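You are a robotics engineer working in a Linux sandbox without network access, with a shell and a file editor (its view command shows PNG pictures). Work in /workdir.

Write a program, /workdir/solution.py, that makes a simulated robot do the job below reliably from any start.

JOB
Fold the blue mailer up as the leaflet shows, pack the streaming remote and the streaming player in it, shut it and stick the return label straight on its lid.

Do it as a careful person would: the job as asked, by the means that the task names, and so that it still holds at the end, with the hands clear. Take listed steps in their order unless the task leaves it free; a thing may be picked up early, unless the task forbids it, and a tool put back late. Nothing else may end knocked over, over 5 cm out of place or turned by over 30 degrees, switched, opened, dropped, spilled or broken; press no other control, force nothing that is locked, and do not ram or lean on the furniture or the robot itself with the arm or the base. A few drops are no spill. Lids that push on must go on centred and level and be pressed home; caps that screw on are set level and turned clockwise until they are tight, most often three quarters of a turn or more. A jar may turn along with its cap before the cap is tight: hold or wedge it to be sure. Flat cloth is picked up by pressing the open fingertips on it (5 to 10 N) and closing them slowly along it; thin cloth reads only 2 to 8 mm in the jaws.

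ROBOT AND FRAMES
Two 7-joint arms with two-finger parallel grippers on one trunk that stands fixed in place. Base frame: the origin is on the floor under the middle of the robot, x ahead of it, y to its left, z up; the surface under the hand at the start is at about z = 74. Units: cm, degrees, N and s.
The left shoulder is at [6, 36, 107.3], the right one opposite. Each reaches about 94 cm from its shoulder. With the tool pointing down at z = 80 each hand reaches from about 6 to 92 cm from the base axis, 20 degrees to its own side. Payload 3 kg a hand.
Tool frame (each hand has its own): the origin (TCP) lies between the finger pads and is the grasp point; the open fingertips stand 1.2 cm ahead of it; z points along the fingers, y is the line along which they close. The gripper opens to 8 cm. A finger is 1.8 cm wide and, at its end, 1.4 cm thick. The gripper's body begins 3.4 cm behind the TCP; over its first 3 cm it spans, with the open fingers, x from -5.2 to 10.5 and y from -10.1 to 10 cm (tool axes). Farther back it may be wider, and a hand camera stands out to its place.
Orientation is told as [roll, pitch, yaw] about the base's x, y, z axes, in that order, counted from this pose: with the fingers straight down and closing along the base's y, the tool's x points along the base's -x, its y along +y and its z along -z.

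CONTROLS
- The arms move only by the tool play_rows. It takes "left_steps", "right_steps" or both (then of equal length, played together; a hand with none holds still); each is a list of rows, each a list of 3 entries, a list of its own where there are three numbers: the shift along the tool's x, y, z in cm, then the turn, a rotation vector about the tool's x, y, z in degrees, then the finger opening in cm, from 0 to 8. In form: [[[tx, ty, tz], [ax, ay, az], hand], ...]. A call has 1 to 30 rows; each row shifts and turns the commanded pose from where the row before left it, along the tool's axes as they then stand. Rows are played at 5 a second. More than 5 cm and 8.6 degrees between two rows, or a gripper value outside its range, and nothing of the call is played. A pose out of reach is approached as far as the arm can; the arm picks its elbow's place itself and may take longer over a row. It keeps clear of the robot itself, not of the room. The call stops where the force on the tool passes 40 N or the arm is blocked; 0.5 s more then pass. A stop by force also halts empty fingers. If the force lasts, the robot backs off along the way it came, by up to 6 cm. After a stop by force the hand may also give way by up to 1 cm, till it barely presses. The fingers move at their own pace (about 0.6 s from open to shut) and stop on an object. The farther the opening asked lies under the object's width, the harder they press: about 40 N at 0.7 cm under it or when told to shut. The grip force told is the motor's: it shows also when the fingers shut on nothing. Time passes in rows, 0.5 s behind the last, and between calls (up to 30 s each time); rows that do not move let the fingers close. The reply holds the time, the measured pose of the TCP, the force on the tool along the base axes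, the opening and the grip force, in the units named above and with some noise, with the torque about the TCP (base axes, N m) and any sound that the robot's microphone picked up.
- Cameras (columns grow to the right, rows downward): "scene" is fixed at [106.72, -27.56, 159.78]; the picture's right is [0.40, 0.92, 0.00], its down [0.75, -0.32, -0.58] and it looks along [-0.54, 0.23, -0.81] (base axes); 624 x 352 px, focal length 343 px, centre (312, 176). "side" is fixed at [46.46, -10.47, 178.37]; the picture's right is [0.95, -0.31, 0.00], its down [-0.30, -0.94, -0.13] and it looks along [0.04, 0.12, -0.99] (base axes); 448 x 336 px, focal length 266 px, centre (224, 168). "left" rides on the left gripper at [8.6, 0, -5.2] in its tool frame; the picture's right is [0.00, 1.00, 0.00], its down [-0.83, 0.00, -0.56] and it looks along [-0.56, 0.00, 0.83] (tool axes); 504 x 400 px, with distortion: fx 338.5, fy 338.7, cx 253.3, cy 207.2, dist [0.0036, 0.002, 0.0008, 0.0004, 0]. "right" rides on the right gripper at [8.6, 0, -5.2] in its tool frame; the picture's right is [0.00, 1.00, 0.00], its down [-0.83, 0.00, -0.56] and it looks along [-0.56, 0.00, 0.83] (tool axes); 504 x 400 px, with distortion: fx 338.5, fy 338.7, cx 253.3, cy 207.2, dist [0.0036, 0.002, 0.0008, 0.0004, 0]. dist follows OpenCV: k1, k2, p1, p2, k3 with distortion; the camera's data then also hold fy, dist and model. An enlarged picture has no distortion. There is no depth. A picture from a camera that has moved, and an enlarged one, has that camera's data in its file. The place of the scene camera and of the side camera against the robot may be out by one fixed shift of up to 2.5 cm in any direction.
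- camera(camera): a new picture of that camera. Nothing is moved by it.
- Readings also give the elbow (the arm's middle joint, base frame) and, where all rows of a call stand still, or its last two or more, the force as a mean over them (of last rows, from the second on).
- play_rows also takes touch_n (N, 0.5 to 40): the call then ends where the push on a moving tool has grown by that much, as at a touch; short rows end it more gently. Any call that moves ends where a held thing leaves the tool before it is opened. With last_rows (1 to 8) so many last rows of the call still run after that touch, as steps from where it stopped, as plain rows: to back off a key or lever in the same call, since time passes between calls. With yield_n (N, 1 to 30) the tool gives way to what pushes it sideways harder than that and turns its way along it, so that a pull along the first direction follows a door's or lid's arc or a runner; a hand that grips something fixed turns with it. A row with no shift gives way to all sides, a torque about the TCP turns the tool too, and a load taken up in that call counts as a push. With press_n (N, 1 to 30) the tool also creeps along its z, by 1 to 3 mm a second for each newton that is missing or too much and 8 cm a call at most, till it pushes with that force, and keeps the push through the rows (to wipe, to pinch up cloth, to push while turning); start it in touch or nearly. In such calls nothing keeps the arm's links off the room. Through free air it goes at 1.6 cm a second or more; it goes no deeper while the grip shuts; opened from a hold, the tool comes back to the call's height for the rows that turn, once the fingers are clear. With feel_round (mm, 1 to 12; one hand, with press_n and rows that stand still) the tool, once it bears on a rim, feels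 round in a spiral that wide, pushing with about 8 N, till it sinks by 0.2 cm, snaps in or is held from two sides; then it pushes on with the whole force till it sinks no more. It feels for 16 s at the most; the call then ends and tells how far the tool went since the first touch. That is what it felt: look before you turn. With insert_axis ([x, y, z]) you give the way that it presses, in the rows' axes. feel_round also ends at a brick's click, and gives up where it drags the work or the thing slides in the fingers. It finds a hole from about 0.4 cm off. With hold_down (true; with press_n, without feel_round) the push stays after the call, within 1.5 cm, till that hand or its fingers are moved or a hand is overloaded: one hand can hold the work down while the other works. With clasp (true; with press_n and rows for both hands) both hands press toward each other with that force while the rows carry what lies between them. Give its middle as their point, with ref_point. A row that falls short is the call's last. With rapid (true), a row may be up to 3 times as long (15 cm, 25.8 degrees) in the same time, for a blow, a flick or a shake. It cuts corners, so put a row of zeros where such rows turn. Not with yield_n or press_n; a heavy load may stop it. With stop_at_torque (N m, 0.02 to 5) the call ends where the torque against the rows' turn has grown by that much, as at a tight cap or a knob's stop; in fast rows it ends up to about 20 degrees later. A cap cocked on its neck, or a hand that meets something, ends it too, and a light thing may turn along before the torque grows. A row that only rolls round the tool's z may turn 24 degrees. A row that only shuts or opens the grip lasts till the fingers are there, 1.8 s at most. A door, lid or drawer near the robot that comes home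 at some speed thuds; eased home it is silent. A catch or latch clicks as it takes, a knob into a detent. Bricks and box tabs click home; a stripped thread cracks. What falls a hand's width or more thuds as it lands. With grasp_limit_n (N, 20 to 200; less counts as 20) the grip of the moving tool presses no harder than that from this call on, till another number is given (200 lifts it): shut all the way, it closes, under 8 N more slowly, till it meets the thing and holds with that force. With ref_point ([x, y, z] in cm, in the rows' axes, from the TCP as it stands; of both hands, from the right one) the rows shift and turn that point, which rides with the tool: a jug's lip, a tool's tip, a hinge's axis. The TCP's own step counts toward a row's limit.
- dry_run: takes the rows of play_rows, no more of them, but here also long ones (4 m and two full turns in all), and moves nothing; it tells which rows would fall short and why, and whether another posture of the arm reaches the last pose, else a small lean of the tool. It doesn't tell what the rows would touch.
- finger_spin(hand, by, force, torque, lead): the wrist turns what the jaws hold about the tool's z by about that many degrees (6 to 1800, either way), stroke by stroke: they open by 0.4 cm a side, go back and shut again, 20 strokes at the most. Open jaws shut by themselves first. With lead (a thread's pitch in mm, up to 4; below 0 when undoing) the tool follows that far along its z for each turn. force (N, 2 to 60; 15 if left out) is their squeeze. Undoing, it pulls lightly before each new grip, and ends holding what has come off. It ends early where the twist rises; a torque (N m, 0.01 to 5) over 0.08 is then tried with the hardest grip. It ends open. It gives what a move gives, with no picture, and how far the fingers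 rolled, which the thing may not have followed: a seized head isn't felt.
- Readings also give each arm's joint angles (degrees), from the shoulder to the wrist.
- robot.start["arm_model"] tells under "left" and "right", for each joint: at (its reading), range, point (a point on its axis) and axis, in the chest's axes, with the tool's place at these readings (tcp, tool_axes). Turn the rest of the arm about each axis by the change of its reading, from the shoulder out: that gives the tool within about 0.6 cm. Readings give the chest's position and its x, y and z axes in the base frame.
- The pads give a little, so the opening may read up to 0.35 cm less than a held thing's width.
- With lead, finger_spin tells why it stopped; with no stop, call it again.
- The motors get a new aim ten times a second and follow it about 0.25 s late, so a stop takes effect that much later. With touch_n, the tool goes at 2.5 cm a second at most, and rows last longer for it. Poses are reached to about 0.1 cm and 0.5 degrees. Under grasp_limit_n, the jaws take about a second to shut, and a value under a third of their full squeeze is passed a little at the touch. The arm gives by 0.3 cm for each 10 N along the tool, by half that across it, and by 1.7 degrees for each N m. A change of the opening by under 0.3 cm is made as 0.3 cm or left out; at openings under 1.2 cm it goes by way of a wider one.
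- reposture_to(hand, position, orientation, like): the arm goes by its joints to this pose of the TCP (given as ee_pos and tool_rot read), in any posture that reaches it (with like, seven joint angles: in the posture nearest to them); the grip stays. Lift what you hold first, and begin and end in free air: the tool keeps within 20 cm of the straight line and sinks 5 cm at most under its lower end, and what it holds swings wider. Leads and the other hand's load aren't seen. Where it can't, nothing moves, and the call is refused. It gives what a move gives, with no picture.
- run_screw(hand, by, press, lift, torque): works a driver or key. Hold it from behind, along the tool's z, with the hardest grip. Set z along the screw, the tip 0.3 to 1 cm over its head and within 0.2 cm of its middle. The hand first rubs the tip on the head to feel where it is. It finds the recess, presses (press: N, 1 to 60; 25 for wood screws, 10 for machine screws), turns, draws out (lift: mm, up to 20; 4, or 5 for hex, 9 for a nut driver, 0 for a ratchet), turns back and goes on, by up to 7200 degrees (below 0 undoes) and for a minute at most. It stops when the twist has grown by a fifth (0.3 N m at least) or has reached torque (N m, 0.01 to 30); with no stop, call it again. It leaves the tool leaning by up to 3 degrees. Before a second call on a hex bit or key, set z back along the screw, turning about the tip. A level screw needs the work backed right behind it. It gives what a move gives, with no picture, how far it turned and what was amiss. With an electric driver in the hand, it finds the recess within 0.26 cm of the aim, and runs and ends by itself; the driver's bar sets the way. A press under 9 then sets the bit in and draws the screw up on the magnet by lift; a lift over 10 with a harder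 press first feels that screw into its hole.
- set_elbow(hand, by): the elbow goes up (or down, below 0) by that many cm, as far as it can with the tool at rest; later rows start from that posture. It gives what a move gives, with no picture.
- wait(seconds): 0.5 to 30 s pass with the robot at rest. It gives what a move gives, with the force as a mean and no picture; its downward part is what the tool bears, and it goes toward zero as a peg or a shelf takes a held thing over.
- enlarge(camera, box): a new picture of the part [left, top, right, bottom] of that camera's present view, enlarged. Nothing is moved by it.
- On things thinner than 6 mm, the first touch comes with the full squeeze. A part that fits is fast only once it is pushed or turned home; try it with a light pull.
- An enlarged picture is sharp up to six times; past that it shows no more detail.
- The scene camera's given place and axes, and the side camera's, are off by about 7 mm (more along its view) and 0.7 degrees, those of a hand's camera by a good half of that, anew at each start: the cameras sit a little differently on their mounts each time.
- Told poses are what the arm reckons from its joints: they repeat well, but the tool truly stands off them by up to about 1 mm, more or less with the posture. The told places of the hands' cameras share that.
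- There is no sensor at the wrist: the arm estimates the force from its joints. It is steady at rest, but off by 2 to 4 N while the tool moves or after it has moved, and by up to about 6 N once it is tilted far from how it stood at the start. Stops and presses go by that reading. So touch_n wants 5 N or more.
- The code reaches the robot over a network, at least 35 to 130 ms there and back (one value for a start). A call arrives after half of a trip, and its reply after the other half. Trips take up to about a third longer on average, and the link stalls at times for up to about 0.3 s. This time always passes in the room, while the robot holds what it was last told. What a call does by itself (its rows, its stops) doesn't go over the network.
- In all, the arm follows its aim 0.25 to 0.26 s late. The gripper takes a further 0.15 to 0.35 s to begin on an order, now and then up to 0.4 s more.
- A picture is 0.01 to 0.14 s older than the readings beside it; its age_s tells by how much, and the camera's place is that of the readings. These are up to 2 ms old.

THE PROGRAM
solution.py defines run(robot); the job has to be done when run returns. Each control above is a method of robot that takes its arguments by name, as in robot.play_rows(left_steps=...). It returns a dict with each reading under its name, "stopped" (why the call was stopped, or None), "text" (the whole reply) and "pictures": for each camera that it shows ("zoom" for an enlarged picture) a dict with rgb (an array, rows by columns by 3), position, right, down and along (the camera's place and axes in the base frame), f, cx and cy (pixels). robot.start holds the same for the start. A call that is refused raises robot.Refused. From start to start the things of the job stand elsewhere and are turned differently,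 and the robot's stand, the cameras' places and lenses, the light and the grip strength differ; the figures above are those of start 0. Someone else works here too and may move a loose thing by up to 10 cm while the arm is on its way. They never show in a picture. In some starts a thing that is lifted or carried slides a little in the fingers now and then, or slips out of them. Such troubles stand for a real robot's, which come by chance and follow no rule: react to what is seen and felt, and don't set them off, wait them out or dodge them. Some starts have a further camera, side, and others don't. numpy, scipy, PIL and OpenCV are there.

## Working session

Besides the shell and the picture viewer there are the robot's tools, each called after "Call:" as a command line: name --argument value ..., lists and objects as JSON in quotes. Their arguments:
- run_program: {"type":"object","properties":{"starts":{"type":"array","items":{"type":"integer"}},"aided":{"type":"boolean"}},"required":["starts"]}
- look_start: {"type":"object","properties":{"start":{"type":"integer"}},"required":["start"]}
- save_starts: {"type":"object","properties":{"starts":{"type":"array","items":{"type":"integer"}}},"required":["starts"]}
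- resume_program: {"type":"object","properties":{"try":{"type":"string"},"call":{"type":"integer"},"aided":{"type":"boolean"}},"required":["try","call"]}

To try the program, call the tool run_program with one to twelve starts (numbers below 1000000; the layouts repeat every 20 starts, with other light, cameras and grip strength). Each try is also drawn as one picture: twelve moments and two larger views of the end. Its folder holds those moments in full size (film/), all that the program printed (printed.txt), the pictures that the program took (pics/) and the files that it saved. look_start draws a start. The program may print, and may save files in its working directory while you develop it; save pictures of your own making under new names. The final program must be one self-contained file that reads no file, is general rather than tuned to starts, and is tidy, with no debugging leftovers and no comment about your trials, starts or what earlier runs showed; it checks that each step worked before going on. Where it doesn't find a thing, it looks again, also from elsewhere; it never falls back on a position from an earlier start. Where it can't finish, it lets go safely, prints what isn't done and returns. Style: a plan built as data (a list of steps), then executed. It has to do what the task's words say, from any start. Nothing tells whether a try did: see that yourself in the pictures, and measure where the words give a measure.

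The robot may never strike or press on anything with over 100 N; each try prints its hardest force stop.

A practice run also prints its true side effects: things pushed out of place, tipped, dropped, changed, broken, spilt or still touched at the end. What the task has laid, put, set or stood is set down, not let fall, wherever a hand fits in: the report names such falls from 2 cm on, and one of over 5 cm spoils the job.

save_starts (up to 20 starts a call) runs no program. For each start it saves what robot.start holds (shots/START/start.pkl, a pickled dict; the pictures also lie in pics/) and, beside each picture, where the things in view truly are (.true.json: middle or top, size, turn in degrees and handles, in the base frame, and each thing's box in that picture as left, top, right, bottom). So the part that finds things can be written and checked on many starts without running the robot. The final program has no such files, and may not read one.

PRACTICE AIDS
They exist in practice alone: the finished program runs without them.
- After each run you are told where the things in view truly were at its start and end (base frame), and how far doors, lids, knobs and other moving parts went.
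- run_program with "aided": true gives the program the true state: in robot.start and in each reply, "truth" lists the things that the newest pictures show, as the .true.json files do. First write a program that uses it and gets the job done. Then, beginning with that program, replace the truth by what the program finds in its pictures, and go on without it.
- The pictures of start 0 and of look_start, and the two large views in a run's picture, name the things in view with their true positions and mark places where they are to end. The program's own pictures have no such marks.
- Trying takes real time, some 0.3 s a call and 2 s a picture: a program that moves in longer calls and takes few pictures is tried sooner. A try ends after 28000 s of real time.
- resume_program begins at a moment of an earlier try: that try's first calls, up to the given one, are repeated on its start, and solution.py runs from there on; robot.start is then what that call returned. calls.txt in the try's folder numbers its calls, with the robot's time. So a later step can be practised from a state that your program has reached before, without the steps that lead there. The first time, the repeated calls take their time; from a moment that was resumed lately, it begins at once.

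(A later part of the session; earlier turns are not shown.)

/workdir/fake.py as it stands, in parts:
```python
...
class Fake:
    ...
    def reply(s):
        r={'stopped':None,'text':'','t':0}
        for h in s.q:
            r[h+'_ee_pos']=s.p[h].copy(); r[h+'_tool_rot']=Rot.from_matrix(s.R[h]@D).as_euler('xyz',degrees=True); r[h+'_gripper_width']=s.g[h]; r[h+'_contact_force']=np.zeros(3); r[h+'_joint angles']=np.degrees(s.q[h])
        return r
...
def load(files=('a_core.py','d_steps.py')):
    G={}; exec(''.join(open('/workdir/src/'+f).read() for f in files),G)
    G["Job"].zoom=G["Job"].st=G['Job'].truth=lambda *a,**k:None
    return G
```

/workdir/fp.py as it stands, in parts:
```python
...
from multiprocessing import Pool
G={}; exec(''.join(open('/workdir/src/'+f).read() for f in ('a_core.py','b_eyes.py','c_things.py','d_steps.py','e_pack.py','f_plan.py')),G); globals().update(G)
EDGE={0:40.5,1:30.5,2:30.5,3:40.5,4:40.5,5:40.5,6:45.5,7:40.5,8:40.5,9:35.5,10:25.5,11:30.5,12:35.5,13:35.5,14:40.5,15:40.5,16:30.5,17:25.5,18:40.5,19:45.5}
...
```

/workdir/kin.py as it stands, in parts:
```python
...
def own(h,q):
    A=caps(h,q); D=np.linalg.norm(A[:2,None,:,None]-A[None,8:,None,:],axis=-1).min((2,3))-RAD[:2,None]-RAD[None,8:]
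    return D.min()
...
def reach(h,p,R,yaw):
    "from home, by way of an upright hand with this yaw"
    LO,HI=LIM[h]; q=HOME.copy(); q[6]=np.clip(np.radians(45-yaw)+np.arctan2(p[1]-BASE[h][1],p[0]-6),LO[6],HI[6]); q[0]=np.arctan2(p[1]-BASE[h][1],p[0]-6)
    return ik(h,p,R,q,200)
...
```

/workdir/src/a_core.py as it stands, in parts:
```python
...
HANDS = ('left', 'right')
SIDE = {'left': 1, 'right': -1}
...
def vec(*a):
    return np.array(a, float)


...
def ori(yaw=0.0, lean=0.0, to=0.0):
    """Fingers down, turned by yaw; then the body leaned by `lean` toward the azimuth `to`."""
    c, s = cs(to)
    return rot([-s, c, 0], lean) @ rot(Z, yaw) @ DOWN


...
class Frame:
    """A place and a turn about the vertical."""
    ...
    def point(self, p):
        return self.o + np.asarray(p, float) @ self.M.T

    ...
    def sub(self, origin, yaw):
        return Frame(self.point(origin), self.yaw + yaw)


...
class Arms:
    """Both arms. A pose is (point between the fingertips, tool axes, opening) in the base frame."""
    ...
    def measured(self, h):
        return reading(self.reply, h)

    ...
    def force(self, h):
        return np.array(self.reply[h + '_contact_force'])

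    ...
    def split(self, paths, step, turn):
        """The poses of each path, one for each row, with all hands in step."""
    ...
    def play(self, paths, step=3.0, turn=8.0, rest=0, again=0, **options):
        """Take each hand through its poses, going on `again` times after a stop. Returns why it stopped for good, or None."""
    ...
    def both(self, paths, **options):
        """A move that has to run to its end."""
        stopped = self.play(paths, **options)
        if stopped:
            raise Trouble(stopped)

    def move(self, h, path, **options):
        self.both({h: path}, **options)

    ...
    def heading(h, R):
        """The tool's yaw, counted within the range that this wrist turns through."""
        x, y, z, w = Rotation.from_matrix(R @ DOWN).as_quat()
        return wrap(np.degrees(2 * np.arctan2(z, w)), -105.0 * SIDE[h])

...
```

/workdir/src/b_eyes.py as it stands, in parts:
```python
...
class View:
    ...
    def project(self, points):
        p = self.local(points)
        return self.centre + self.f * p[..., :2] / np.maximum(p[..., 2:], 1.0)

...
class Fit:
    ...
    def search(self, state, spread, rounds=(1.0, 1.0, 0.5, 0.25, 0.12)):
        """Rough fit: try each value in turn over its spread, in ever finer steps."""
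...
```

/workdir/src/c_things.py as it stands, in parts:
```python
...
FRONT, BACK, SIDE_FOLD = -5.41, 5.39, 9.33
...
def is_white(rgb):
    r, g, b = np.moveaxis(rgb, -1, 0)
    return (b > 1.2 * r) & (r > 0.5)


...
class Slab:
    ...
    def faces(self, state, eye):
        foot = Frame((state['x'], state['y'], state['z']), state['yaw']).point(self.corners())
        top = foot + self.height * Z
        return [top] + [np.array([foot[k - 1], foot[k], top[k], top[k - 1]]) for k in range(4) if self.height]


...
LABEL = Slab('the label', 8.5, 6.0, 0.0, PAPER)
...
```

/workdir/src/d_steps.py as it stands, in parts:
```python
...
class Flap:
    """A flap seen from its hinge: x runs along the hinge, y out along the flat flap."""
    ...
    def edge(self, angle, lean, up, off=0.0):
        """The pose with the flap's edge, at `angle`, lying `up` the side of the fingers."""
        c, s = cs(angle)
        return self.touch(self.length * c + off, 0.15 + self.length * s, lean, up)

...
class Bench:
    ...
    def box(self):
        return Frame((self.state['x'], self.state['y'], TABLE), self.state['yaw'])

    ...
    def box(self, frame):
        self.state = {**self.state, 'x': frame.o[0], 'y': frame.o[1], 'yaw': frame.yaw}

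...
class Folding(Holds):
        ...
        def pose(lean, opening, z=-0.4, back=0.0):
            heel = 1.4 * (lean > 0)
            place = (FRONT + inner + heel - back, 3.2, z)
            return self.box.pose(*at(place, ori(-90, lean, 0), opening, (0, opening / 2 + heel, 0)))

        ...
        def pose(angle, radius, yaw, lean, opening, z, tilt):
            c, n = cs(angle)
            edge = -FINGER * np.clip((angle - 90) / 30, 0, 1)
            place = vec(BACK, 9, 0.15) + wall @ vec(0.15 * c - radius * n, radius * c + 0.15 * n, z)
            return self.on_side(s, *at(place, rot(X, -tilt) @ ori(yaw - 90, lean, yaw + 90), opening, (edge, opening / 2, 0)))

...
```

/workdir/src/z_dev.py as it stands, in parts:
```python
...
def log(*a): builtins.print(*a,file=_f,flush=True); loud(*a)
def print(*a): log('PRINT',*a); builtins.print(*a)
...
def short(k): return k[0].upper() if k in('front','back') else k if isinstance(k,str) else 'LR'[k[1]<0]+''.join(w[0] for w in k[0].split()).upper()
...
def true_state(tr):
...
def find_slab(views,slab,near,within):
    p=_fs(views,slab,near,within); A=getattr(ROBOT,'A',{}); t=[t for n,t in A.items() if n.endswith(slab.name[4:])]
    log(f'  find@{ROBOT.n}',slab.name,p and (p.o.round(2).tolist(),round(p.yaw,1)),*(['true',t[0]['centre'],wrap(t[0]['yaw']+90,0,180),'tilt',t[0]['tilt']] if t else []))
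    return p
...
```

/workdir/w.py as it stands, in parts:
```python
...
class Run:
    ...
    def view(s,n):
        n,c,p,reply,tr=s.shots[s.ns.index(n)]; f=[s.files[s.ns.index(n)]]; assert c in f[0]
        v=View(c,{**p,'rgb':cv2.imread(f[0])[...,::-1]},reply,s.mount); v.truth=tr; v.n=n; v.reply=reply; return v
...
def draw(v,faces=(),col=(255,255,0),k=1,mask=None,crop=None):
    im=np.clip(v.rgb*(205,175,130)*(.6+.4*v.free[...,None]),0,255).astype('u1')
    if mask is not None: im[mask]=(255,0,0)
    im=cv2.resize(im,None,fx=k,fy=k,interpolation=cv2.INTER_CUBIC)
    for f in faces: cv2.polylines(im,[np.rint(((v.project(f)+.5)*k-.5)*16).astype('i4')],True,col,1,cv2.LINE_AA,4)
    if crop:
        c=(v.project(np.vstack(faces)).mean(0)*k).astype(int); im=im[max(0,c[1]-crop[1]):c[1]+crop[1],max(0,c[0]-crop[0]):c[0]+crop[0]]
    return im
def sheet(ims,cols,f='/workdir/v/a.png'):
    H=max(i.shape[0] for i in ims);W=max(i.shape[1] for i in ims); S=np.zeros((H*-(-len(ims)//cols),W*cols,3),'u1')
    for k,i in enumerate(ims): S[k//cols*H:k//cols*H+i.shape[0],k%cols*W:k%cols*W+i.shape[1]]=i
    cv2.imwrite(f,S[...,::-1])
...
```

Call:
resume_program --try "080_start6" --call 106 --aided true

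```text
start 6: the program ran to its end; ended at 266 s after 35 calls; force stops 0; side effects: rp box is still touched; rp box flap is still touched; picture: runs/081_start6/film.png
truly, at the start (base frame, cm): blue mailer middle [59.4, -23.2, 74.1], turned -102.0 degrees; streaming remote middle [57.5, 18.6, 74.8], turned 78.0 degrees; blue mailer inside top [59.8, -23.3, 74.3], turned -102.0 degrees; streaming player middle [75.7, 21.1, 74.8], turned -93.0 degrees; return label middle [65.6, -50.1, 81.5], turned -75.0 degrees; blue mailer right wall top middle [56.1, -38.4, 74.1], turned to 0.0 degrees (shut 90.0, open 0.0); blue mailer right inner wall middle [55.4, -41.5, 74.1], turned to 0.0 degrees (shut 90.0, open 0.0); blue mailer right outer wall middle [56.8, -35.2, 74.1], turned to -0.0 degrees (shut 90.0, open 0.0); blue mailer right back ear middle [65.0, -36.0, 74.1], turned to 0.0 degrees (shut 90.0, open 0.0); blue mailer right front ear middle [49.0, -32.5, 74.1], turned to -0.0 degrees (shut 90.0, open 0.0); label feeder middle [69.5, -49.1, 77.7], turned -75.0 degrees; blue mailer right lid wing middle [73.4, -36.8, 74.1], turned to 0.0 degrees (shut 90.0, open 0.0); blue mailer back wall middle [67.6, -25.0, 74.1], turned to -0.0 degrees (shut 90.0, open 0.0); blue mailer front wall middle [51.3, -21.4, 74.1], turned to 0.0 degrees (shut 90.0, open 0.0); blue mailer left front ear middle [53.8, -10.3, 74.1], turned to -0.0 degrees (shut 90.0, open 0.0); blue mailer left inner wall middle [63.5, -4.8, 74.1], turned to 0.0 degrees (shut 90.0, open 0.0)
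truly, at the end (base frame, cm): blue mailer middle [46.1, -3.5, 74.2], turned -99.0 degrees; streaming remote middle [52.5, 43.3, 74.8], turned 0.0 degrees; blue mailer inside top [46.5, -3.6, 74.3], turned -99.0 degrees; streaming player middle [64.0, 44.1, 74.8], turned -93.0 degrees; blue mailer tuck flap middle [66.3, -6.9, 85.3], turned to 5.1 degrees (shut 90.0, open 0.0); blue mailer front wall middle [39.0, -2.4, 76.5], turned to 52.8 degrees (shut 90.0, open 0.0); blue mailer left outer wall middle [48.1, 8.6, 74.2], turned to 0.0 degrees (shut 90.0, open 0.0); blue mailer left front ear middle [41.0, 8.8, 76.4], turned to 0.0 degrees (shut 90.0, open 0.0); blue mailer back wall middle [54.1, -4.9, 75.3], turned to 23.3 degrees (shut 90.0, open 0.0); blue mailer lid middle [60.7, -6.0, 80.0], turned to 18.0 degrees (shut 90.0, open 0.0); blue mailer left back ear middle [55.8, 6.4, 75.3], turned to 0.0 degrees (shut 90.0, open 0.0); blue mailer left wall top middle [48.7, 11.8, 74.2], turned to -0.0 degrees (shut 90.0, open 0.0); blue mailer right lid wing middle [59.0, -16.2, 80.0], turned to 0.0 degrees (shut 90.0, open 0.0); blue mailer left inner wall middle [49.2, 15.0, 74.2], turned to 0.0 degrees (shut 90.0, open 0.0); blue mailer right outer wall middle [44.1, -15.7, 74.1], turned to 0.0 degrees (shut 90.0, open 0.0); blue mailer right front ear middle [37.3, -13.6, 76.4], turned to 0.0 degrees (shut 90.0, open 0.0)
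truly, parts that move: blue mailer right wall top turns from 90 (shut) to 0 (open) degrees: 0 at the start, 0 to 0 on the way, 0 at the end; blue mailer right inner wall turns from 90 (shut) to 0 (open) degrees: 0 at the start, 0 to 0 on the way, 0 at the end; blue mailer right outer wall turns from 90 (shut) to 0 (open) degrees: -0 at the start, -0 to -0 on the way, 0 at the end; blue mailer right back ear turns from 90 (shut) to 0 (open) degrees: 0 at the start, 0 to 0 on the way, 0 at the end; blue mailer right front ear turns from 90 (shut) to 0 (open) degrees: -0 at the start, -0 to -0 on the way, 0 at the end; blue mailer right lid wing turns from 90 (shut) to 0 (open) degrees: 0 at the start, 0 to 0 on the way, 0 at the end; blue mailer back wall turns from 90 (shut) to 0 (open) degrees: -0 at the start, -0.2 to 23.3 on the way, 23.3 at the end; blue mailer front wall turns from 90 (shut) to 0 (open) degrees: 0 at the start, 0 to 114 on the way, 52.8 at the end
```

```bash
cd /workdir; cut -c1-170 runs/081*/log.txt
```

```text
  look@110 m0 (48.05 -3.67 -5.6)  | err (0.04 -0.11 -0.0) 
  look@112 m0 (46.48 -3.72 -8.6)  | err (-0.00 -0.12 0.0) 
0 None (array([45.94,  0.45, 74.42]), array([ 3. ,  0.9, 10.3]), array([ 45.,  32.,  -6., 131., -33.,   9., -29.])) [ 0.4 -2.3  0.5]
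1 None (array([45.95,  0.45, 74.41]), array([ 3.2,  0.7, 10.4]), array([ 43.,  32.,  -4., 131., -32.,  10., -31.])) [ 1.2 -2.   0.4]
2 None (array([45.94,  0.46, 74.4 ]), array([ 2.3,  0.5, 10.1]), array([ 41.,  32.,  -2., 131., -31.,  11., -32.])) [ 1.1 -2.2  0.7]
3 None (array([45.94,  0.46, 74.38]), array([1.9, 0.8, 9.9]), array([ 39.,  32.,   0., 131., -29.,  12., -34.])) [ 1.5 -2.1  1. ]
4 None (array([45.94,  0.47, 74.38]), array([1.6, 0.9, 9.9]), array([ 38.,  32.,   2., 130., -28.,  13., -36.])) [ 1.6 -2.3  0.6]
5 None (array([45.94,  0.46, 74.37]), array([1.9, 1. , 9.7]), array([ 36.,  32.,   3., 130., -27.,  14., -37.])) [ 1.5 -2.   0.8]
6 None (array([45.94,  0.46, 74.37]), array([ 1.3,  0.3, 10.1]), array([ 35.,  32.,   5., 130., -26.,  15., -38.])) [ 0.7 -2.3  1.1]
7 None (array([45.97,  0.48, 74.34]), array([ 0.2,  0.2, 10.6]), array([ 33.,  32.,   6., 129., -25.,  16., -40.])) [ 0.5 -1.7  1.2]
8 None (array([45.96,  0.48, 74.34]), array([-0.5, -1. , 11.3]), array([ 32.,  33.,   8., 129., -24.,  17., -41.])) [ 1.  -1.6  1.4]
9 None (array([45.96,  0.48, 74.33]), array([-1.3,  0.8, 10.3]), array([ 30.,  33.,   9., 128., -23.,  18., -42.])) [ 1.3 -1.7  0.8]
10 None (array([45.97,  0.45, 74.32]), array([-2.3,  0.8, 10.1]), array([ 29.,  33.,  10., 128., -22.,  19., -44.])) [ 0.9 -2.   1. ]
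11 None (array([45.97,  0.45, 74.32]), array([-2.3,  0.3, 10.3]), array([ 28.,  33.,  11., 128., -21.,  20., -45.])) [ 0.6 -2.1  1. ]
12 None (array([45.96,  0.45, 74.31]), array([-1.4,  1.4,  7.1]), array([ 26.,  34.,  13., 127., -20.,  21., -46.])) [ 0.1 -1.8  1.5]
0 None (array([45.93,  0.46, 74.31]), array([-2.5,  1.4,  7.6]), array([ 26.,  34.,  13., 127., -20.,  21., -46.])) [ 4.4 -3.   2.8]
1 None (array([45.92,  0.48, 74.31]), array([-2.2,  1.2,  7. ]), array([ 26.,  34.,  13., 127., -20.,  21., -46.])) [ 4.5 -3.4  2.6]
2 None (array([45.9 ,  0.47, 74.31]), array([-2.7,  1.3,  7.9]), array([ 26.,  34.,  13., 127., -20.,  21., -46.])) [ 3.6 -2.7  1.8]
3 None (array([45.91,  0.48, 74.31]), array([-2.7,  1.8,  8.3]), array([ 26.,  34.,  13., 127., -20.,  21., -46.])) [ 5.3 -2.5  0.7]
4 None (array([45.89,  0.49, 74.31]), array([-3.9,  3.1, 10.1]), array([ 26.,  34.,  13., 127., -20.,  21., -46.])) [ 4.1 -1.8  1.5]
5 None (array([45.89,  0.48, 74.31]), array([-3.1,  2.2,  8.9]), array([ 26.,  33.,  13., 127., -20.,  21., -46.])) [ 3.8 -0.8  0.9]
6 None (array([45.89,  0.48, 74.31]), array([-2.7,  2.1,  8.4]), array([ 26.,  33.,  13., 127., -20.,  21., -46.])) [ 3.  -1.4 -0.5]
7 None (array([45.9 ,  0.48, 74.31]), array([-2.6,  2. ,  8. ]), array([ 26.,  33.,  13., 127., -20.,  21., -46.])) [ 3.  -1.7 -0.7]
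8 None (array([45.89,  0.48, 74.31]), array([-2.7,  2. ,  8.3]), array([ 26.,  33.,  13., 127., -20.,  21., -46.])) [ 3.5 -1.4 -0.5]
9 None (array([45.89,  0.48, 74.31]), array([-3.2,  2.3,  9.1]), array([ 26.,  33.,  13., 127., -20.,  21., -46.])) [ 3.3 -2.2  0.3]
10 None (array([45.89,  0.48, 74.31]), array([-2.3,  1.4,  7. ]), array([ 26.,  33.,  13., 127., -20.,  21., -46.])) [ 5.1 -1.3  2.2]
11 None (array([45.9 ,  0.48, 74.31]), array([-3.5,  3.1,  8.9]), array([ 26.,  33.,  13., 127., -20.,  21., -46.])) [ 4.7 -2.   1.6]
12 None (array([45.9 ,  0.48, 74.31]), array([-3.2,  2.8,  8.9]), array([ 26.,  33.,  13., 127., -20.,  21., -46.])) [ 3.  -3.6  1.4]
END @141 real73
```

```bash
cd /workdir; cat > e.py <<'E'
def EXP(job):
    arms=job.arms; job.state={**job.shape,'x':46.48,'y':-3.68,'yaw':-8.7}
    def J(): log(*[(arms.measured(h)[0].round(2),arms.force(h),np.array(arms.reply[h+'_joint angles']).round()) for h in HANDS])
    J()
    lid = Flap(job.box.sub((BACK, -4, 0), -90), 21.66, flip=True)
    arms.pose['right']=lid.edge(14, 20, 2.2)
    lift = [lid.edge(a, 20 + (a - 14) * 0.25, 2.2, -0.3) for a in range(14, 53, 2)]
    log(arms.play({'right':lift + lift[::-2] + [lid.edge(12, 18, 2.2, 1.5)]})); J(); log(arms.reply['text'])
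E
./mk exp=e.py
```

```text
(no output)
```

Call:
resume_program --try "080_start6" --call 116

```text
start 6: the program ran to its end; ended at 255 s after 2 calls; force stops 0; side effects: rp box is still touched; picture: runs/082_start6/film.png
truly, at the start (base frame, cm): blue mailer middle [59.4, -23.2, 74.1], turned -102.0 degrees; streaming remote middle [57.5, 18.6, 74.8], turned 78.0 degrees; blue mailer inside top [59.8, -23.3, 74.3], turned -102.0 degrees; streaming player middle [75.7, 21.1, 74.8], turned -93.0 degrees; return label middle [65.6, -50.1, 81.5], turned -75.0 degrees; blue mailer right wall top middle [56.1, -38.4, 74.1], turned to 0.0 degrees (shut 90.0, open 0.0); blue mailer right inner wall middle [55.4, -41.5, 74.1], turned to 0.0 degrees (shut 90.0, open 0.0); blue mailer right outer wall middle [56.8, -35.2, 74.1], turned to -0.0 degrees (shut 90.0, open 0.0); blue mailer right back ear middle [65.0, -36.0, 74.1], turned to 0.0 degrees (shut 90.0, open 0.0); blue mailer right front ear middle [49.0, -32.5, 74.1], turned to -0.0 degrees (shut 90.0, open 0.0); label feeder middle [69.5, -49.1, 77.7], turned -75.0 degrees; blue mailer right lid wing middle [73.4, -36.8, 74.1], turned to 0.0 degrees (shut 90.0, open 0.0); blue mailer back wall middle [67.6, -25.0, 74.1], turned to -0.0 degrees (shut 90.0, open 0.0); blue mailer front wall middle [51.3, -21.4, 74.1], turned to 0.0 degrees (shut 90.0, open 0.0); blue mailer left front ear middle [53.8, -10.3, 74.1], turned to -0.0 degrees (shut 90.0, open 0.0); blue mailer left inner wall middle [63.5, -4.8, 74.1], turned to 0.0 degrees (shut 90.0, open 0.0)
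truly, at the end (base frame, cm): blue mailer middle [46.2, -3.6, 74.2], turned -99.0 degrees; streaming remote middle [52.5, 43.3, 74.8], turned 0.0 degrees; blue mailer inside top [46.6, -3.7, 74.3], turned -99.0 degrees; streaming player middle [64.0, 44.1, 74.8], turned -93.0 degrees; return label middle [65.6, -50.1, 81.5], turned -75.0 degrees; blue mailer tuck flap middle [69.5, -7.4, 79.4], turned to 1.4 degrees (shut 90.0, open 0.0); blue mailer front wall middle [39.1, -2.4, 76.5], turned to 52.8 degrees (shut 90.0, open 0.0); blue mailer left outer wall middle [48.2, 8.5, 74.2], turned to 0.0 degrees (shut 90.0, open 0.0); blue mailer left front ear middle [41.0, 8.8, 76.4], turned to 0.0 degrees (shut 90.0, open 0.0); blue mailer back wall middle [54.4, -4.9, 74.7], turned to 10.1 degrees (shut 90.0, open 0.0); blue mailer left back ear middle [56.1, 6.3, 74.7], turned to 0.0 degrees (shut 90.0, open 0.0); blue mailer left wall top middle [48.7, 11.8, 74.2], turned to -0.0 degrees (shut 90.0, open 0.0); blue mailer lid middle [62.2, -6.2, 76.9], turned to 8.4 degrees (shut 90.0, open 0.0); blue mailer right lid wing middle [60.5, -16.5, 76.9], turned to 0.0 degrees (shut 90.0, open 0.0); blue mailer left inner wall middle [49.3, 15.0, 74.2], turned to 0.0 degrees (shut 90.0, open 0.0); blue mailer right outer wall middle [44.2, -15.7, 74.1], turned to 0.0 degrees (shut 90.0, open 0.0)
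truly, parts that move: blue mailer right wall top turns from 90 (shut) to 0 (open) degrees: 0 at the start, 0 to 0 on the way, 0 at the end; blue mailer right inner wall turns from 90 (shut) to 0 (open) degrees: 0 at the start, 0 to 0 on the way, 0 at the end; blue mailer right outer wall turns from 90 (shut) to 0 (open) degrees: -0 at the start, -0 to -0 on the way, 0 at the end; blue mailer right back ear turns from 90 (shut) to 0 (open) degrees: 0 at the start, 0 to 0 on the way, 0 at the end; blue mailer right front ear turns from 90 (shut) to 0 (open) degrees: -0 at the start, -0 to -0 on the way, 0 at the end; blue mailer right lid wing turns from 90 (shut) to 0 (open) degrees: 0 at the start, 0 to 0 on the way, 0 at the end; blue mailer back wall turns from 90 (shut) to 0 (open) degrees: -0 at the start, -0.3 to 10.1 on the way, 10.1 at the end; blue mailer front wall turns from 90 (shut) to 0 (open) degrees: 0 at the start, 0 to 59.1 on the way, 52.8 at the end
```

```bash
cd /workdir; cut -c1-300 runs/082*/log.txt | head -12
```

```text
(array([46.01,  0.47, 74.33]), array([-0.4,  2.4,  9.4]), array([ 27.,  34.,  12., 127., -20.,  21., -46.])) (array([ 72.1 , -11.58,  77.  ]), array([ 1.2, -0.7,  0.3]), array([18., 64.,  0., 59.,  9., 76., 23.]))
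None
(array([45.97,  0.45, 74.32]), array([-0.5,  1.6,  8.2]), array([ 27.,  34.,  13., 127., -20.,  21., -46.])) (array([ 73.82, -11.81,  76.34]), array([ 0.8, -1.2,  1.9]), array([18., 67., -1., 53.,  9., 76., 23.]))
t: 255.2
left_ee_pos: [45.97, 0.45, 75.52]
left_tool_rot: [0.1, 0.2, -102.3]
left_contact_force: [-0.5, 1.6, 8.2]
left_ft_torque: [-0.14, 0.33, -0.14]
left_gripper_width: 5.94
left_grasp_force: 0.0
left_joint angles: [26.6, 33.5, 12.7, 127.0, -20.1, 21.3, -46.3]
left_elbow: [26.81, 23.61, 129.18]
```

```bash
cd /workdir; cat > t.py <<'E'
from w import *
import kin
S=pickle.load(open('shots/17/start.pkl','rb')); print([j['range'] for j in S['arm_model']['left']['joints']] if 'joints' in S['arm_model']['left'] else S['arm_model']['left'])
def t(n,pose,h='left'):
    q,e=kin.reach(h,pose[0],pose[1],Arms.heading(h,pose[1])); print(n,pose[0],np.degrees(q).round(),round(e,2),round(kin.own(h,q),1))
t('drag',Frame((31.8,3.1,74),6).pose(vec(0,17.5,.3),ori(-90),0))
t('drag',Frame((34.2,2.6,74),22.8).pose(vec(0,17.5,.3),ori(-90),0))
B=Frame((32.4,3.1,74),3.5)
for v in (3.2,-3.2):
  for u,l in ((-7.3,-17),(-6.4,5),(-5.5,20),(-4.8,30)): t('front',B.pose(vec(u,v,0),ori(-90,l,0),0))
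E
python3 t.py
```

```text
{'at': [17.01, -8.26, 5.62, 135.74, 1.04, 52.49, 21.92], 'range': [[-164.0, 164.0], [-99.0, 99.0], [-164.0, 164.0], [6.0, 174.0], [-164.0, 164.0], [-33.0, 179.0], [-209.0, 119.0]], 'point': [[6.0, 36.0, 0.0], [6.0, 36.0, 0.0], [1.66, 37.33, 31.27], [9.19, 34.18, 32.45], [42.05, 20.77, 15.61], [42.05, 20.77, 15.61], [50.2, 17.48, 4.91]], 'axis': [[0.0, 0.0, -1.0], [0.2926, 0.9562, 0.0], [0.1373, -0.042, -0.9896], [0.3839, 0.9233, 0.0141], [-0.7356, 0.2966, 0.609], [0.3737, 0.9275, -0.0003], [0.0003, 0.0002, 1.0]], 'slides': [False, False, False, False, False, False, False], 'tcp': [50.2, 17.48, -5.09], 'tool_axes': [[-1.0, 0.0005, 0.0003], [0.0005, 1.0, -0.0002], [-0.0003, -0.0002, -1.0]]}
drag [29.97 20.5  74.3 ] [ -33.   16.    0. -172.    1.  188.   96.] 0.01 7.8
drag [27.42 18.73 74.3 ] [ -38.   16.   -1. -173.   -1.  189.   74.] 0.01 6.7
front [24.92  5.85 74.  ] [ -42.   21.  -11. -152.   96.  162.  -15.] 0.03 17.7
front [25.82  5.9  74.  ] [ -40.   20.  -13. -158.    4.  175.   76.] 0.0 16.2
front [26.71  5.96 74.  ] [ -28.   23.  -22. -151.  -21.  158.  103.] 0.01 18.6
front [27.41  6.   74.  ] [ -26.   25.  -19. -144.  -25.  145.  110.] 0.0 21.4
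front [25.31 -0.54 74.  ] [ -55.   24.   -4. -145.   79.  163.   -4.] 0.02 23.2
front [26.21 -0.48 74.  ] [ -45.   24.  -13. -148.    4.  169.   71.] 0.0 21.8
front [27.11 -0.43 74.  ] [ -33.   27.  -21. -142.  -17.  155.   95.] 0.0 23.9
front [27.8  -0.39 74.  ] [ -31.   30.  -20. -136.  -23.  143.  103.] 0.0 26.2
```

```bash
cd /workdir; cat > ed.py <<'E'
def sub(f,a,b,n=1):
    f='/workdir/src/'+{'a':'a_core','b':'b_eyes','c':'c_things','d':'d_steps','e':'e_pack','f':'f_plan','z':'z_dev'}[f]+'.py'
    s=open(f).read(); assert s.count(a)==n,(f,a,s.count(a)); open(f,'w').write(s.replace(a,b))
E
python3 - <<'E'
from ed import sub
sub('a','''            short = re.search(r'out of reach.*', self.reply['text'])
''','''            short = re.search(r'out of reach.*short by ([\\d.]+) cm.*', self.reply['text'])
''')
sub('a','''                again -= 0.1 if 'held thing' in stopped else 1
                if short or not found or again <= -1:
                    return stopped
                poses = {h: lead + poses[h][1:] for h, lead in self.split({h: p[0] for h, p in poses.items()}, 0.3, 2.0).items()}
''','''                again -= 0.1 if 'held thing' in stopped or short and float(short[1]) < 1 else 1
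                if not found or again <= -1:
                    return stopped
                if short:
                    poses = {h: path[1:] for h, path in poses.items()}
                if all(poses.values()):
                    poses = {h: lead + poses[h][1:] for h, lead in self.split({h: p[0] for h, p in poses.items()}, 0.3, 2.0).items()}
''')
sub('d','''        def poses(box, z):
            return {h: box.pose(vec(0, v, z), ori(-90 * SIDE[h]), 0.0) for h, v in (('left', 17.5), ('right', -8.3))}
''','''        cramped = np.linalg.norm(goal.point((0, 17.5, 0))[:2] - (6, 36)) < 37.5
        spots = {'left': (16.5, 6.5) if cramped else (0, 17.5), 'right': (0, -8.3)}

        def poses(box, z):
            return {h: box.pose(vec(*spots[h], z), ori(-90 * SIDE[h]), 0.0) for h in HANDS}
''')
sub('d','''        arms, start = self.arms, self.box

        cramped''','''        arms, start = self.arms, self.box
        cramped''')
sub('d',"heel - back, 3.2, z)","heel - back, -6, z)")
sub('d',"vec(0, 4, -0.05), ori(-90), 6.0)","vec(0, -3, -0.05), ori(-90), 6.0)")
sub('d',"        arms.move(h, tipped[::-1], rest=1)\n","        arms.both({h: tipped[::-1], 'right': arms.pose['right']}, rest=1, again=2)\n")
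sub('d',"arms.move('right', lift + lift[::-2] + [lid.edge(12, 18, 2.2, 1.5)])","arms.both({h: tipped[0], 'right': lift + lift[::-2] + [lid.edge(12, 18, 2.2, 1.5)]}, again=2)")
sub('d','''        self.arms.play({'right': push}, rest=2)
        self.arms.move('right', push[-4:8:-2])
''','''        self.arms.play({'right': push}, rest=2, touch_n=30)
        reached = np.argmin([np.linalg.norm(pose[0] - self.arms.measured('right')[0]) for pose in push])
        self.arms.move('right', push[max(reached - 2, 9):8:-2], again=1)
''')
sub('f',"(False, True, True)","(False, True, True, True)")
E
python3 fp.py 17 10 1 2 19 6 | grep -v '^    0[0-2]' ; ./mk from=080_start17:3
```

```text
layout 17 edge 25.5 y -2.6 -2.6 -2.6 0.0 0.0 10.9 10.9 0.0 10.9 0.0 0.0 4.9 4.9 4.9 4.9 4.9 4.9 4.9 4.9 4.9
!!07 fold_ears1    gap  3.7 hand2/bulge  err 0.0 margin  25 l4 own  20 low  2.7 cam
!!21 lay_label     gap 24.0 sh/w6        err 0.0 margin   1 r4 own   4 low  4.1 hand2
    bring flat feeder 0.5 basket 13.2 leaflet 12.9
    05 raise_back feeder 13.6 basket 10.0 leaflet -1.9
layout 10 edge 25.5 y -3.5 -3.5 -3.5 0.0 0.0 9.0 9.0 0.0 9.0 0.0 0.0 3.0 3.0 3.0 3.0 3.0 3.0 3.0 3.0 3.0
!!01 set_remote_aside gap 47.0 sh/sh        err 0.0 margin   4 l4 own  11 low  5.1 hand2
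!!07 fold_ears1    gap  3.7 hand2/bulge  err 0.0 margin  25 l4 own  20 low  2.7 cam
    05 raise_back feeder 13.0 basket 10.8 leaflet -1.9
layout 1 edge 30.5 y 2.7 2.7 2.7 2.7 2.7 16.2 16.2 2.7 16.2 2.7 2.7 10.2 10.2 10.2 10.2 10.2 10.2 10.2 10.2 10.2
layout 2 edge 30.5 y -3.5 -3.5 -3.5 0.0 0.0 0.0 0.0 0.0 0.0 0.0 0.0 0.0 0.0 0.0 0.0 0.0 0.0 0.0 0.0 0.0
!!21 lay_label     gap 29.4 sh/w6        err 0.1 margin   0 r5 own  12 low  4.1 hand2
layout 19 edge 45.5 y -3.5 -3.5 -3.5 0.0 0.0 8.8 8.8 0.0 8.8 0.0 0.0 2.8 2.8 2.8 2.8 2.8 2.8 2.8 2.8 2.8
!!05 raise_back    gap  8.6 box/hand2    err 0.3 margin  24 r4 own  24 low  3.4 cam
!!14 fold_wing-1   gap  6.6 hand1/hand2  err 0.3 margin  27 l4 own  21 low  5.8 cam
layout 6 edge 45.5 y -3.5 -3.5 -3.5 0.0 0.0 0.0 0.0 0.0 0.0 0.0 0.0 0.0 0.0 0.0 0.0 0.0 0.0 0.0 0.0 0.0
!!05 raise_back    gap  8.6 box/hand2    err 0.3 margin  24 r4 own  24 low  3.4 cam

resume 080_start17 call 64
```

```bash
cd /workdir; head -8 runs/080_start17/log.txt; head -5 runs/080_start6/log.txt
```

```text
== 0 find the mailer, the table edge and the label @0 t0 real0
  find@22 the label ([44.15, -33.49, 81.5], 73.2) true [42.5, -34.2, 81.5] -17.0 tilt 0
  look@28 m0/0 (43.64 -13.64 54.5)  | err (-0.04 -0.05 -0.0) 
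  edge 25.47 end 61.0 [-0.1 -0.1  1.  -0.2 -0.5 -0. ] [ 0.3 -0.1 -0.6  0.3 -0.1  0.1]
== 1 set the remote aside @28 t46 real46
  find@30 the remote ([38.23, 25.62, 74.0], 11.2) true [38.3, 25.6, 74.8] 11.0 tilt 0
  find@32 the remote ([38.39, 25.73, 74.0], 11.3) true [38.3, 25.6, 74.8] 11.0 tilt 0
  find@44 the remote ([37.31, 52.85, 74.0], -89.7) true [37.4, 52.9, 74.8] -90.0 tilt 0
== 0 find the mailer, the table edge and the label @0 t0 real0
  find@23 the label ([65.7, -50.4, 81.5], 14.2) true [65.6, -50.1, 81.5] 15.0 tilt 0
  look@29 m0/0 (59.52 -23.37 -12.4)  | err (0.08 -0.20 0.1) 
  edge 45.52 end 50.9 [-0.2 -0.1 -0.5 -0.1 -0.1  0.1] [ 0.1  0.5 -0.2  0.2 -0.3  0.1]
== 1 set the remote aside @29 t50 real47
```

```bash
cd /workdir; cat > t.py <<'E'
from w import *
ims=[]
for r,n in (('080_start17',22),('080_start6',23),('079_start3',20),('079_start12',20)):
    R=Run(r); v=R.view(n); T=true_state(v.truth)[1]['return label']; c=vec(*T['centre'])
    s={'x':c[0],'y':c[1],'z':c[2],'yaw':T['yaw']+90}
    ims.append(draw(v,LABEL.faces(s,0),k=3,crop=(250,250)))
    ims.append(draw(v,LABEL.faces(s,0),k=3,crop=(250,250),mask=is_white(v.rgb)))
    p=v.project(c).astype(int); a=v.rgb[p[1]-25:p[1]+25,p[0]-25:p[0]+25].reshape(-1,3); print(a[a[:,0]>np.percentile(a[:,0],70)].mean(0))
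sheet(ims,4)
E
python3 t.py
```

```text
[1.44 1.63 2.  ]
[1.2  1.35 1.64]
[1.2  1.43 1.84]
[1.35 1.52 1.89]
```

View /workdir/v/a.png

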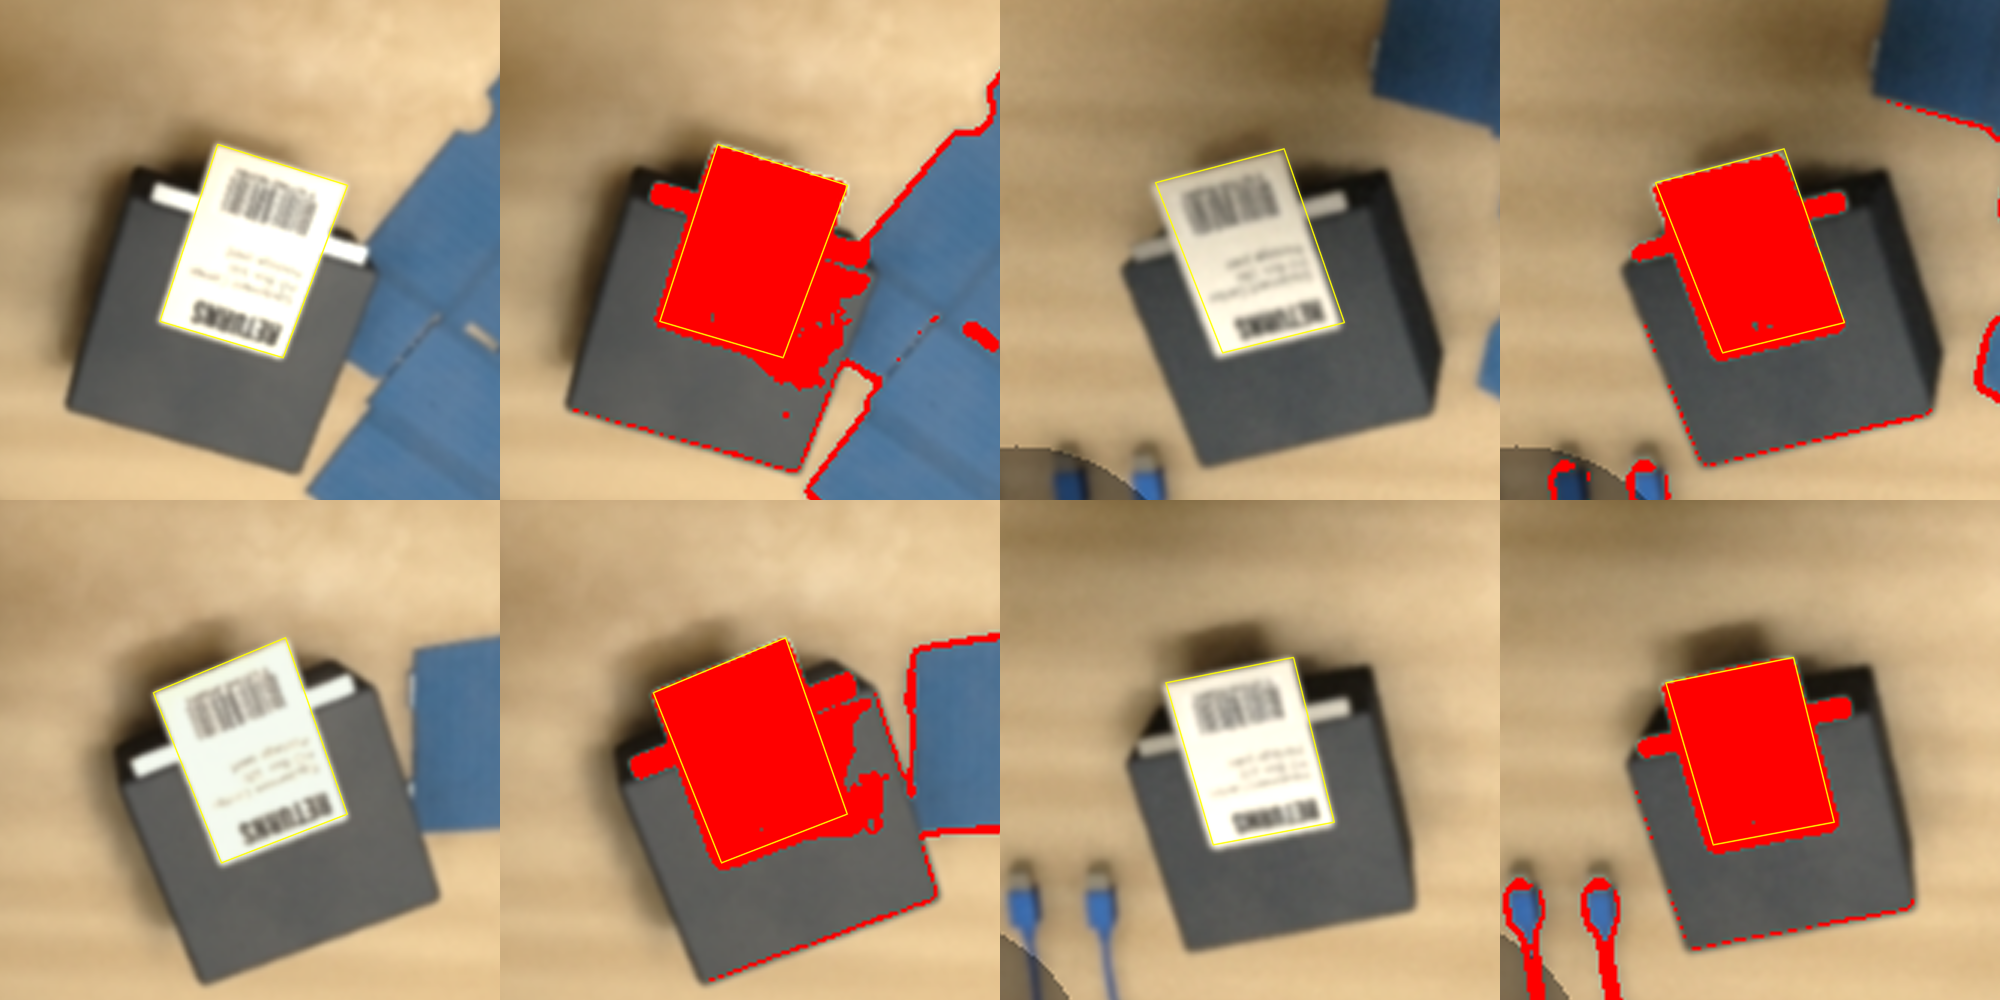

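```bash
cd /workdir; python3 - <<'E'
from ed import sub
sub('c',"PAPER = is_white, lambda rgb: rgb[..., 2]","PAPER = lambda rgb: is_white(rgb) & (rgb[..., 0] > 0.68), lambda rgb: rgb[..., 2]")
E
cat > t.py <<'E'
from w import *
for r,n in (('080_start17',22),('080_start6',23),('079_start3',20),('079_start12',20),('079_start6',21)):
    R=Run(r); v=R.view(n); T=true_state(v.truth)[1]['return label']; c=vec(*T['centre'])
    p=find_slab([v],LABEL,c+(3,3,0),24); print(p.o-c,p.yaw-T['yaw']-90)
E
python3 t.py; ./mk
```

```text
[-0.01 -0.06  0.  ] -0.012958703866885912
[ 0.1  -0.29  0.  ] -0.7852941515731118
[0.04 0.04 0.  ] -0.556419350320823
[ 0.04 -0.08  0.  ] 0.9747434506510331
[ 0.16 -0.21  0.  ] -2.0919940477903083
```

Call:
run_program --starts '[17,12]' --aided true

```text
start 17: the program ran to its end; ended at 474 s after 215 calls; force stops 0; side effects: none; picture: runs/083_start17/film.png
truly, at the start (base frame, cm): blue mailer middle [43.7, -13.6, 74.2], turned -36.0 degrees; streaming remote middle [38.3, 25.6, 74.8], turned -79.0 degrees; blue mailer inside top [43.9, -13.2, 74.3], turned -36.0 degrees; streaming player middle [52.9, 30.4, 74.8], turned 9.0 degrees; return label middle [42.5, -34.2, 81.5], turned -107.0 degrees; label feeder middle [46.4, -35.4, 77.7], turned -107.0 degrees; blue mailer right front ear middle [48.1, -26.9, 74.2], turned to -0.0 degrees (shut 90.0, open 0.0); blue mailer left lid wing middle [44.9, 6.0, 74.2], turned to 0.0 degrees (shut 90.0, open 0.0); blue mailer right outer wall middle [53.7, -20.7, 74.2], turned to -0.0 degrees (shut 90.0, open 0.0); blue mailer tuck flap middle [57.8, 6.3, 74.1], turned to 0.0 degrees (shut 90.0, open 0.0); blue mailer right wall top middle [56.4, -22.6, 74.2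], turned to 0.0 degrees (shut 90.0, open 0.0); blue mailer right inner wall middle [59.0, -24.5, 74.2], turned to 0.0 degrees (shut 90.0, open 0.0); blue mailer front wall middle [38.8, -20.3, 74.2], turned to 0.0 degrees (shut 90.0, open 0.0); blue mailer lid middle [53.3, -0.1, 74.2], turned to 0.0 degrees (shut 90.0, open 0.0); blue mailer right back ear middle [57.7, -13.5, 74.2], turned to -0.0 degrees (shut 90.0, open 0.0); blue mailer left back ear middle [39.2, -0.3, 74.2], turned to 0.0 degrees (shut 90.0, open 0.0)
truly, at the end (base frame, cm): blue mailer middle [40.1, -7.3, 74.8], turned -98.0 degrees; streaming remote middle [37.5, 53.8, 74.8], turned 0.0 degrees; blue mailer inside top [40.6, -7.3, 74.9], turned -98.0 degrees; streaming player middle [44.1, 44.0, 74.8], turned 9.0 degrees; return label middle [42.5, -34.2, 81.5], turned -107.0 degrees; bottom letter boxes door middle [59.7, -65.6, 107.0], turned to 0.0 degrees (shut 0.0, open 105.0); label feeder middle [46.4, -35.4, 77.7], turned -107.0 degrees; teal t-shirt middle [67.9, 48.3, 78.1], its own corners (two of the hem, then the upper outer ends) [[74.4, 48.3, 74.6], [68.3, 48.1, 74.6], [64.5, 57.7, 74.6], [73.0, 40.2, 74.6]], the middle of its top edge [60.4, 51.2, 75.1], 18% lying open; blue mailer right inner wall middle [37.6, -25.9, 74.8], turned to -0.0 degrees (shut 90.0, open 0.0); network plug middle [61.6, -48.8, 74.6], turned 90.0 degrees; blue mailer right lid wing middle [55.1, -19.8, 74.5], turned to 0.1 degrees (shut 90.0, open 0.0); blue mailer right wall top middle [38.0, -22.7, 74.8], turned to -0.0 degrees (shut 90.0, open 0.0); blue mailer right back ear middle [46.7, -19.7, 74.2], turned to 0.0 degrees (shut 90.0, open 0.0); blue mailer right outer wall middle [38.5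, -19.4, 74.8], turned to 0.1 degrees (shut 90.0, open 0.0); network plug middle [61.6, -53.2, 74.6], turned 90.0 degrees; blue mailer right front ear middle [31.1, -17.5, 77.2], turned to 1.3 degrees (shut 90.0, open 0.0)
truly, parts that move: blue mailer right front ear turns from 90 (shut) to 0 (open) degrees: -0 at the start, -0 to 5.2 on the way, 1.3 at the end; blue mailer left lid wing turns from 90 (shut) to 0 (open) degrees: 0 at the start, 0 to 0.1 on the way, 0.1 at the end; blue mailer right outer wall turns from 90 (shut) to 0 (open) degrees: -0 at the start, -0 to 0.1 on the way, 0.1 at the end; blue mailer tuck flap turns from 90 (shut) to 0 (open) degrees: 0 at the start, 0 to 1.4 on the way, 1.4 at the end; blue mailer right wall top turns from 90 (shut) to 0 (open) degrees: 0 at the start, 0 to 0 on the way, -0 at the end; blue mailer right inner wall turns from 90 (shut) to 0 (open) degrees: 0 at the start, 0 to 0 on the way, -0 at the end; blue mailer front wall turns from 90 (shut) to 0 (open) degrees: 0 at the start, 0 to 78.9 on the way, 32 at the end; blue mailer lid turns from 90 (shut) to 0 (open) degrees: 0 at the start, 0 to 6 on the way, 3.5 at the end
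bend the back wall: there is no room for a finger under the lid's edge
bend the back wall: there is no room for a finger under the lid's edge
bend the back wall: there is no room for a finger under the lid's edge
bend the back wall: there is no room for a finger under the lid's edge
Not done: bend the back wall; raise the back wall; crease the front wall; fold the left ears in; fold the right ears in; raise the right side wall; raise the left side wall; roll the right inner wall in and lock it; roll the left inner wall in and lock it; fold the left wing in; fold the right wing in; fold the tuck flap in; pack the remote; pack the player; bring the lid over; tuck the lid in; press the lid home; lay the label on the lid; press the label on

start 12: the program ran to its end; ended at 802 s after 351 calls; force stops 0; side effects: none; picture: runs/083_start12/film.png
truly, at the start (base frame, cm): blue mailer middle [55.3, -5.3, 74.1], turned -87.0 degrees; streaming remote middle [47.3, 25.4, 74.8], turned -68.0 degrees; blue mailer inside top [55.7, -5.3, 74.3], turned -87.0 degrees; streaming player middle [65.1, 24.0, 74.8], turned -109.0 degrees; return label middle [59.4, -44.0, 81.5], turned -78.0 degrees; blue mailer right inner wall middle [56.2, -24.1, 74.1], turned to 0.0 degrees (shut 90.0, open 0.0); blue mailer right wall top middle [56.1, -20.9, 74.1], turned to 0.0 degrees (shut 90.0, open 0.0); blue mailer right outer wall middle [55.9, -17.6, 74.1], turned to -0.0 degrees (shut 90.0, open 0.0); blue mailer right front ear middle [47.7, -17.1, 74.1], turned to -0.0 degrees (shut 90.0, open 0.0); blue mailer right back ear middle [64.1, -16.3, 74.1], turned to 0.0 degrees (shut 90.0, open 0.0); label feeder middle [63.4, -43.1, 77.7], turned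 -78.0 degrees; blue mailer front wall middle [47.0, -5.8, 74.1], turned to 0.0 degrees (shut 90.0, open 0.0); blue mailer right lid wing middle [72.4, -14.8, 74.1], turned to 0.0 degrees (shut 90.0, open 0.0); blue mailer left inner wall middle [54.3, 13.5, 74.1], turned to 0.0 degrees (shut 90.0, open 0.0); blue mailer back wall middle [63.6, -4.9, 74.1], turned to -0.0 degrees (shut 90.0, open 0.0); blue mailer left wall top middle [54.5, 10.2, 74.1], turned to 0.0 degrees (shut 90.0, open 0.0)
truly, at the end (base frame, cm): blue mailer middle [55.5, 3.4, 74.1], turned -90.0 degrees; streaming remote middle [42.5, 48.5, 74.8], turned 0.0 degrees; blue mailer inside top [55.9, 3.4, 74.3], turned -90.0 degrees; streaming player middle [54.1, 44.1, 74.8], turned -109.0 degrees; return label middle [59.4, -44.0, 81.5], turned -78.0 degrees; label feeder middle [63.4, -43.1, 77.7], turned -78.0 degrees; blue mailer left lid wing middle [66.0, 13.8, 84.1], turned to 0.0 degrees (shut 90.0, open 0.0); bottom letter boxes door middle [69.7, -70.6, 107.0], turned to 0.0 degrees (shut 0.0, open 105.0); blue mailer left inner wall middle [55.4, 22.2, 74.2], turned to 0.2 degrees (shut 90.0, open 0.0); blue mailer left front ear middle [51.7, 13.0, 77.4], turned to 74.5 degrees (shut 90.0, open 0.0); blue mailer left wall top middle [55.5, 19.0, 74.2], turned to 0.0 degrees (shut 90.0, open 0.0); blue mailer left back ear middle [60.2, 12.6, 77.8], turned to 85.9 degrees (shut 90.0, open 0.0); blue mailer right inner wall middle [55.6, -15.4, 74.3], turned to 0.3 degrees (shut 90.0, open 0.0); blue mailer tuck flap middle [69.3, 3.5, 91.2], turned to 1.2 degrees (shut 90.0, open 0.0); blue mailer left outer wall middle [55.5, 15.7, 74.2], turned to 0.1 degrees (shut 90.0, open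 0.0); blue mailer right lid wing middle [66.1, -6.9, 84.1], turned to 0.0 degrees (shut 90.0, open 0.0)
truly, parts that move: blue mailer right inner wall turns from 90 (shut) to 0 (open) degrees: 0 at the start, 0 to 0.3 on the way, 0.3 at the end; blue mailer right wall top turns from 90 (shut) to 0 (open) degrees: 0 at the start, 0 to 1.3 on the way, 1.2 at the end; blue mailer right outer wall turns from 90 (shut) to 0 (open) degrees: -0 at the start, -0 to 0.5 on the way, 0.1 at the end; blue mailer right front ear turns from 90 (shut) to 0 (open) degrees: -0 at the start, -12.3 to 147.1 on the way, 84.2 at the end; blue mailer right back ear turns from 90 (shut) to 0 (open) degrees: 0 at the start, -1.3 to 167.2 on the way, 96.5 at the end; blue mailer front wall turns from 90 (shut) to 0 (open) degrees: 0 at the start, 0 to 142.9 on the way, 77.7 at the end; blue mailer right lid wing turns from 90 (shut) to 0 (open) degrees: 0 at the start, 0 to 0 on the way, 0 at the end; blue mailer left inner wall turns from 90 (shut) to 0 (open) degrees: 0 at the start, 0 to 2 on the way, 0.2 at the end
set the remote aside: the remote is not in the fingers
fold the right ears in: the crease ('back ear', -1) stands at 37 degrees
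fold the right ears in: the crease ('front ear', -1) stands at -1 degrees
fold the right ears in: the crease ('front ear', -1) stands at -1 degrees
fold the right ears in: the crease ('front ear', -1) stands at -1 degrees
Not done: fold the right ears in; raise the right side wall; raise the left side wall; roll the right inner wall in and lock it; roll the left inner wall in and lock it; fold the left wing in; fold the right wing in; fold the tuck flap in; pack the remote; pack the player; bring the lid over; tuck the lid in; press the lid home; lay the label on the lid; press the label on
```

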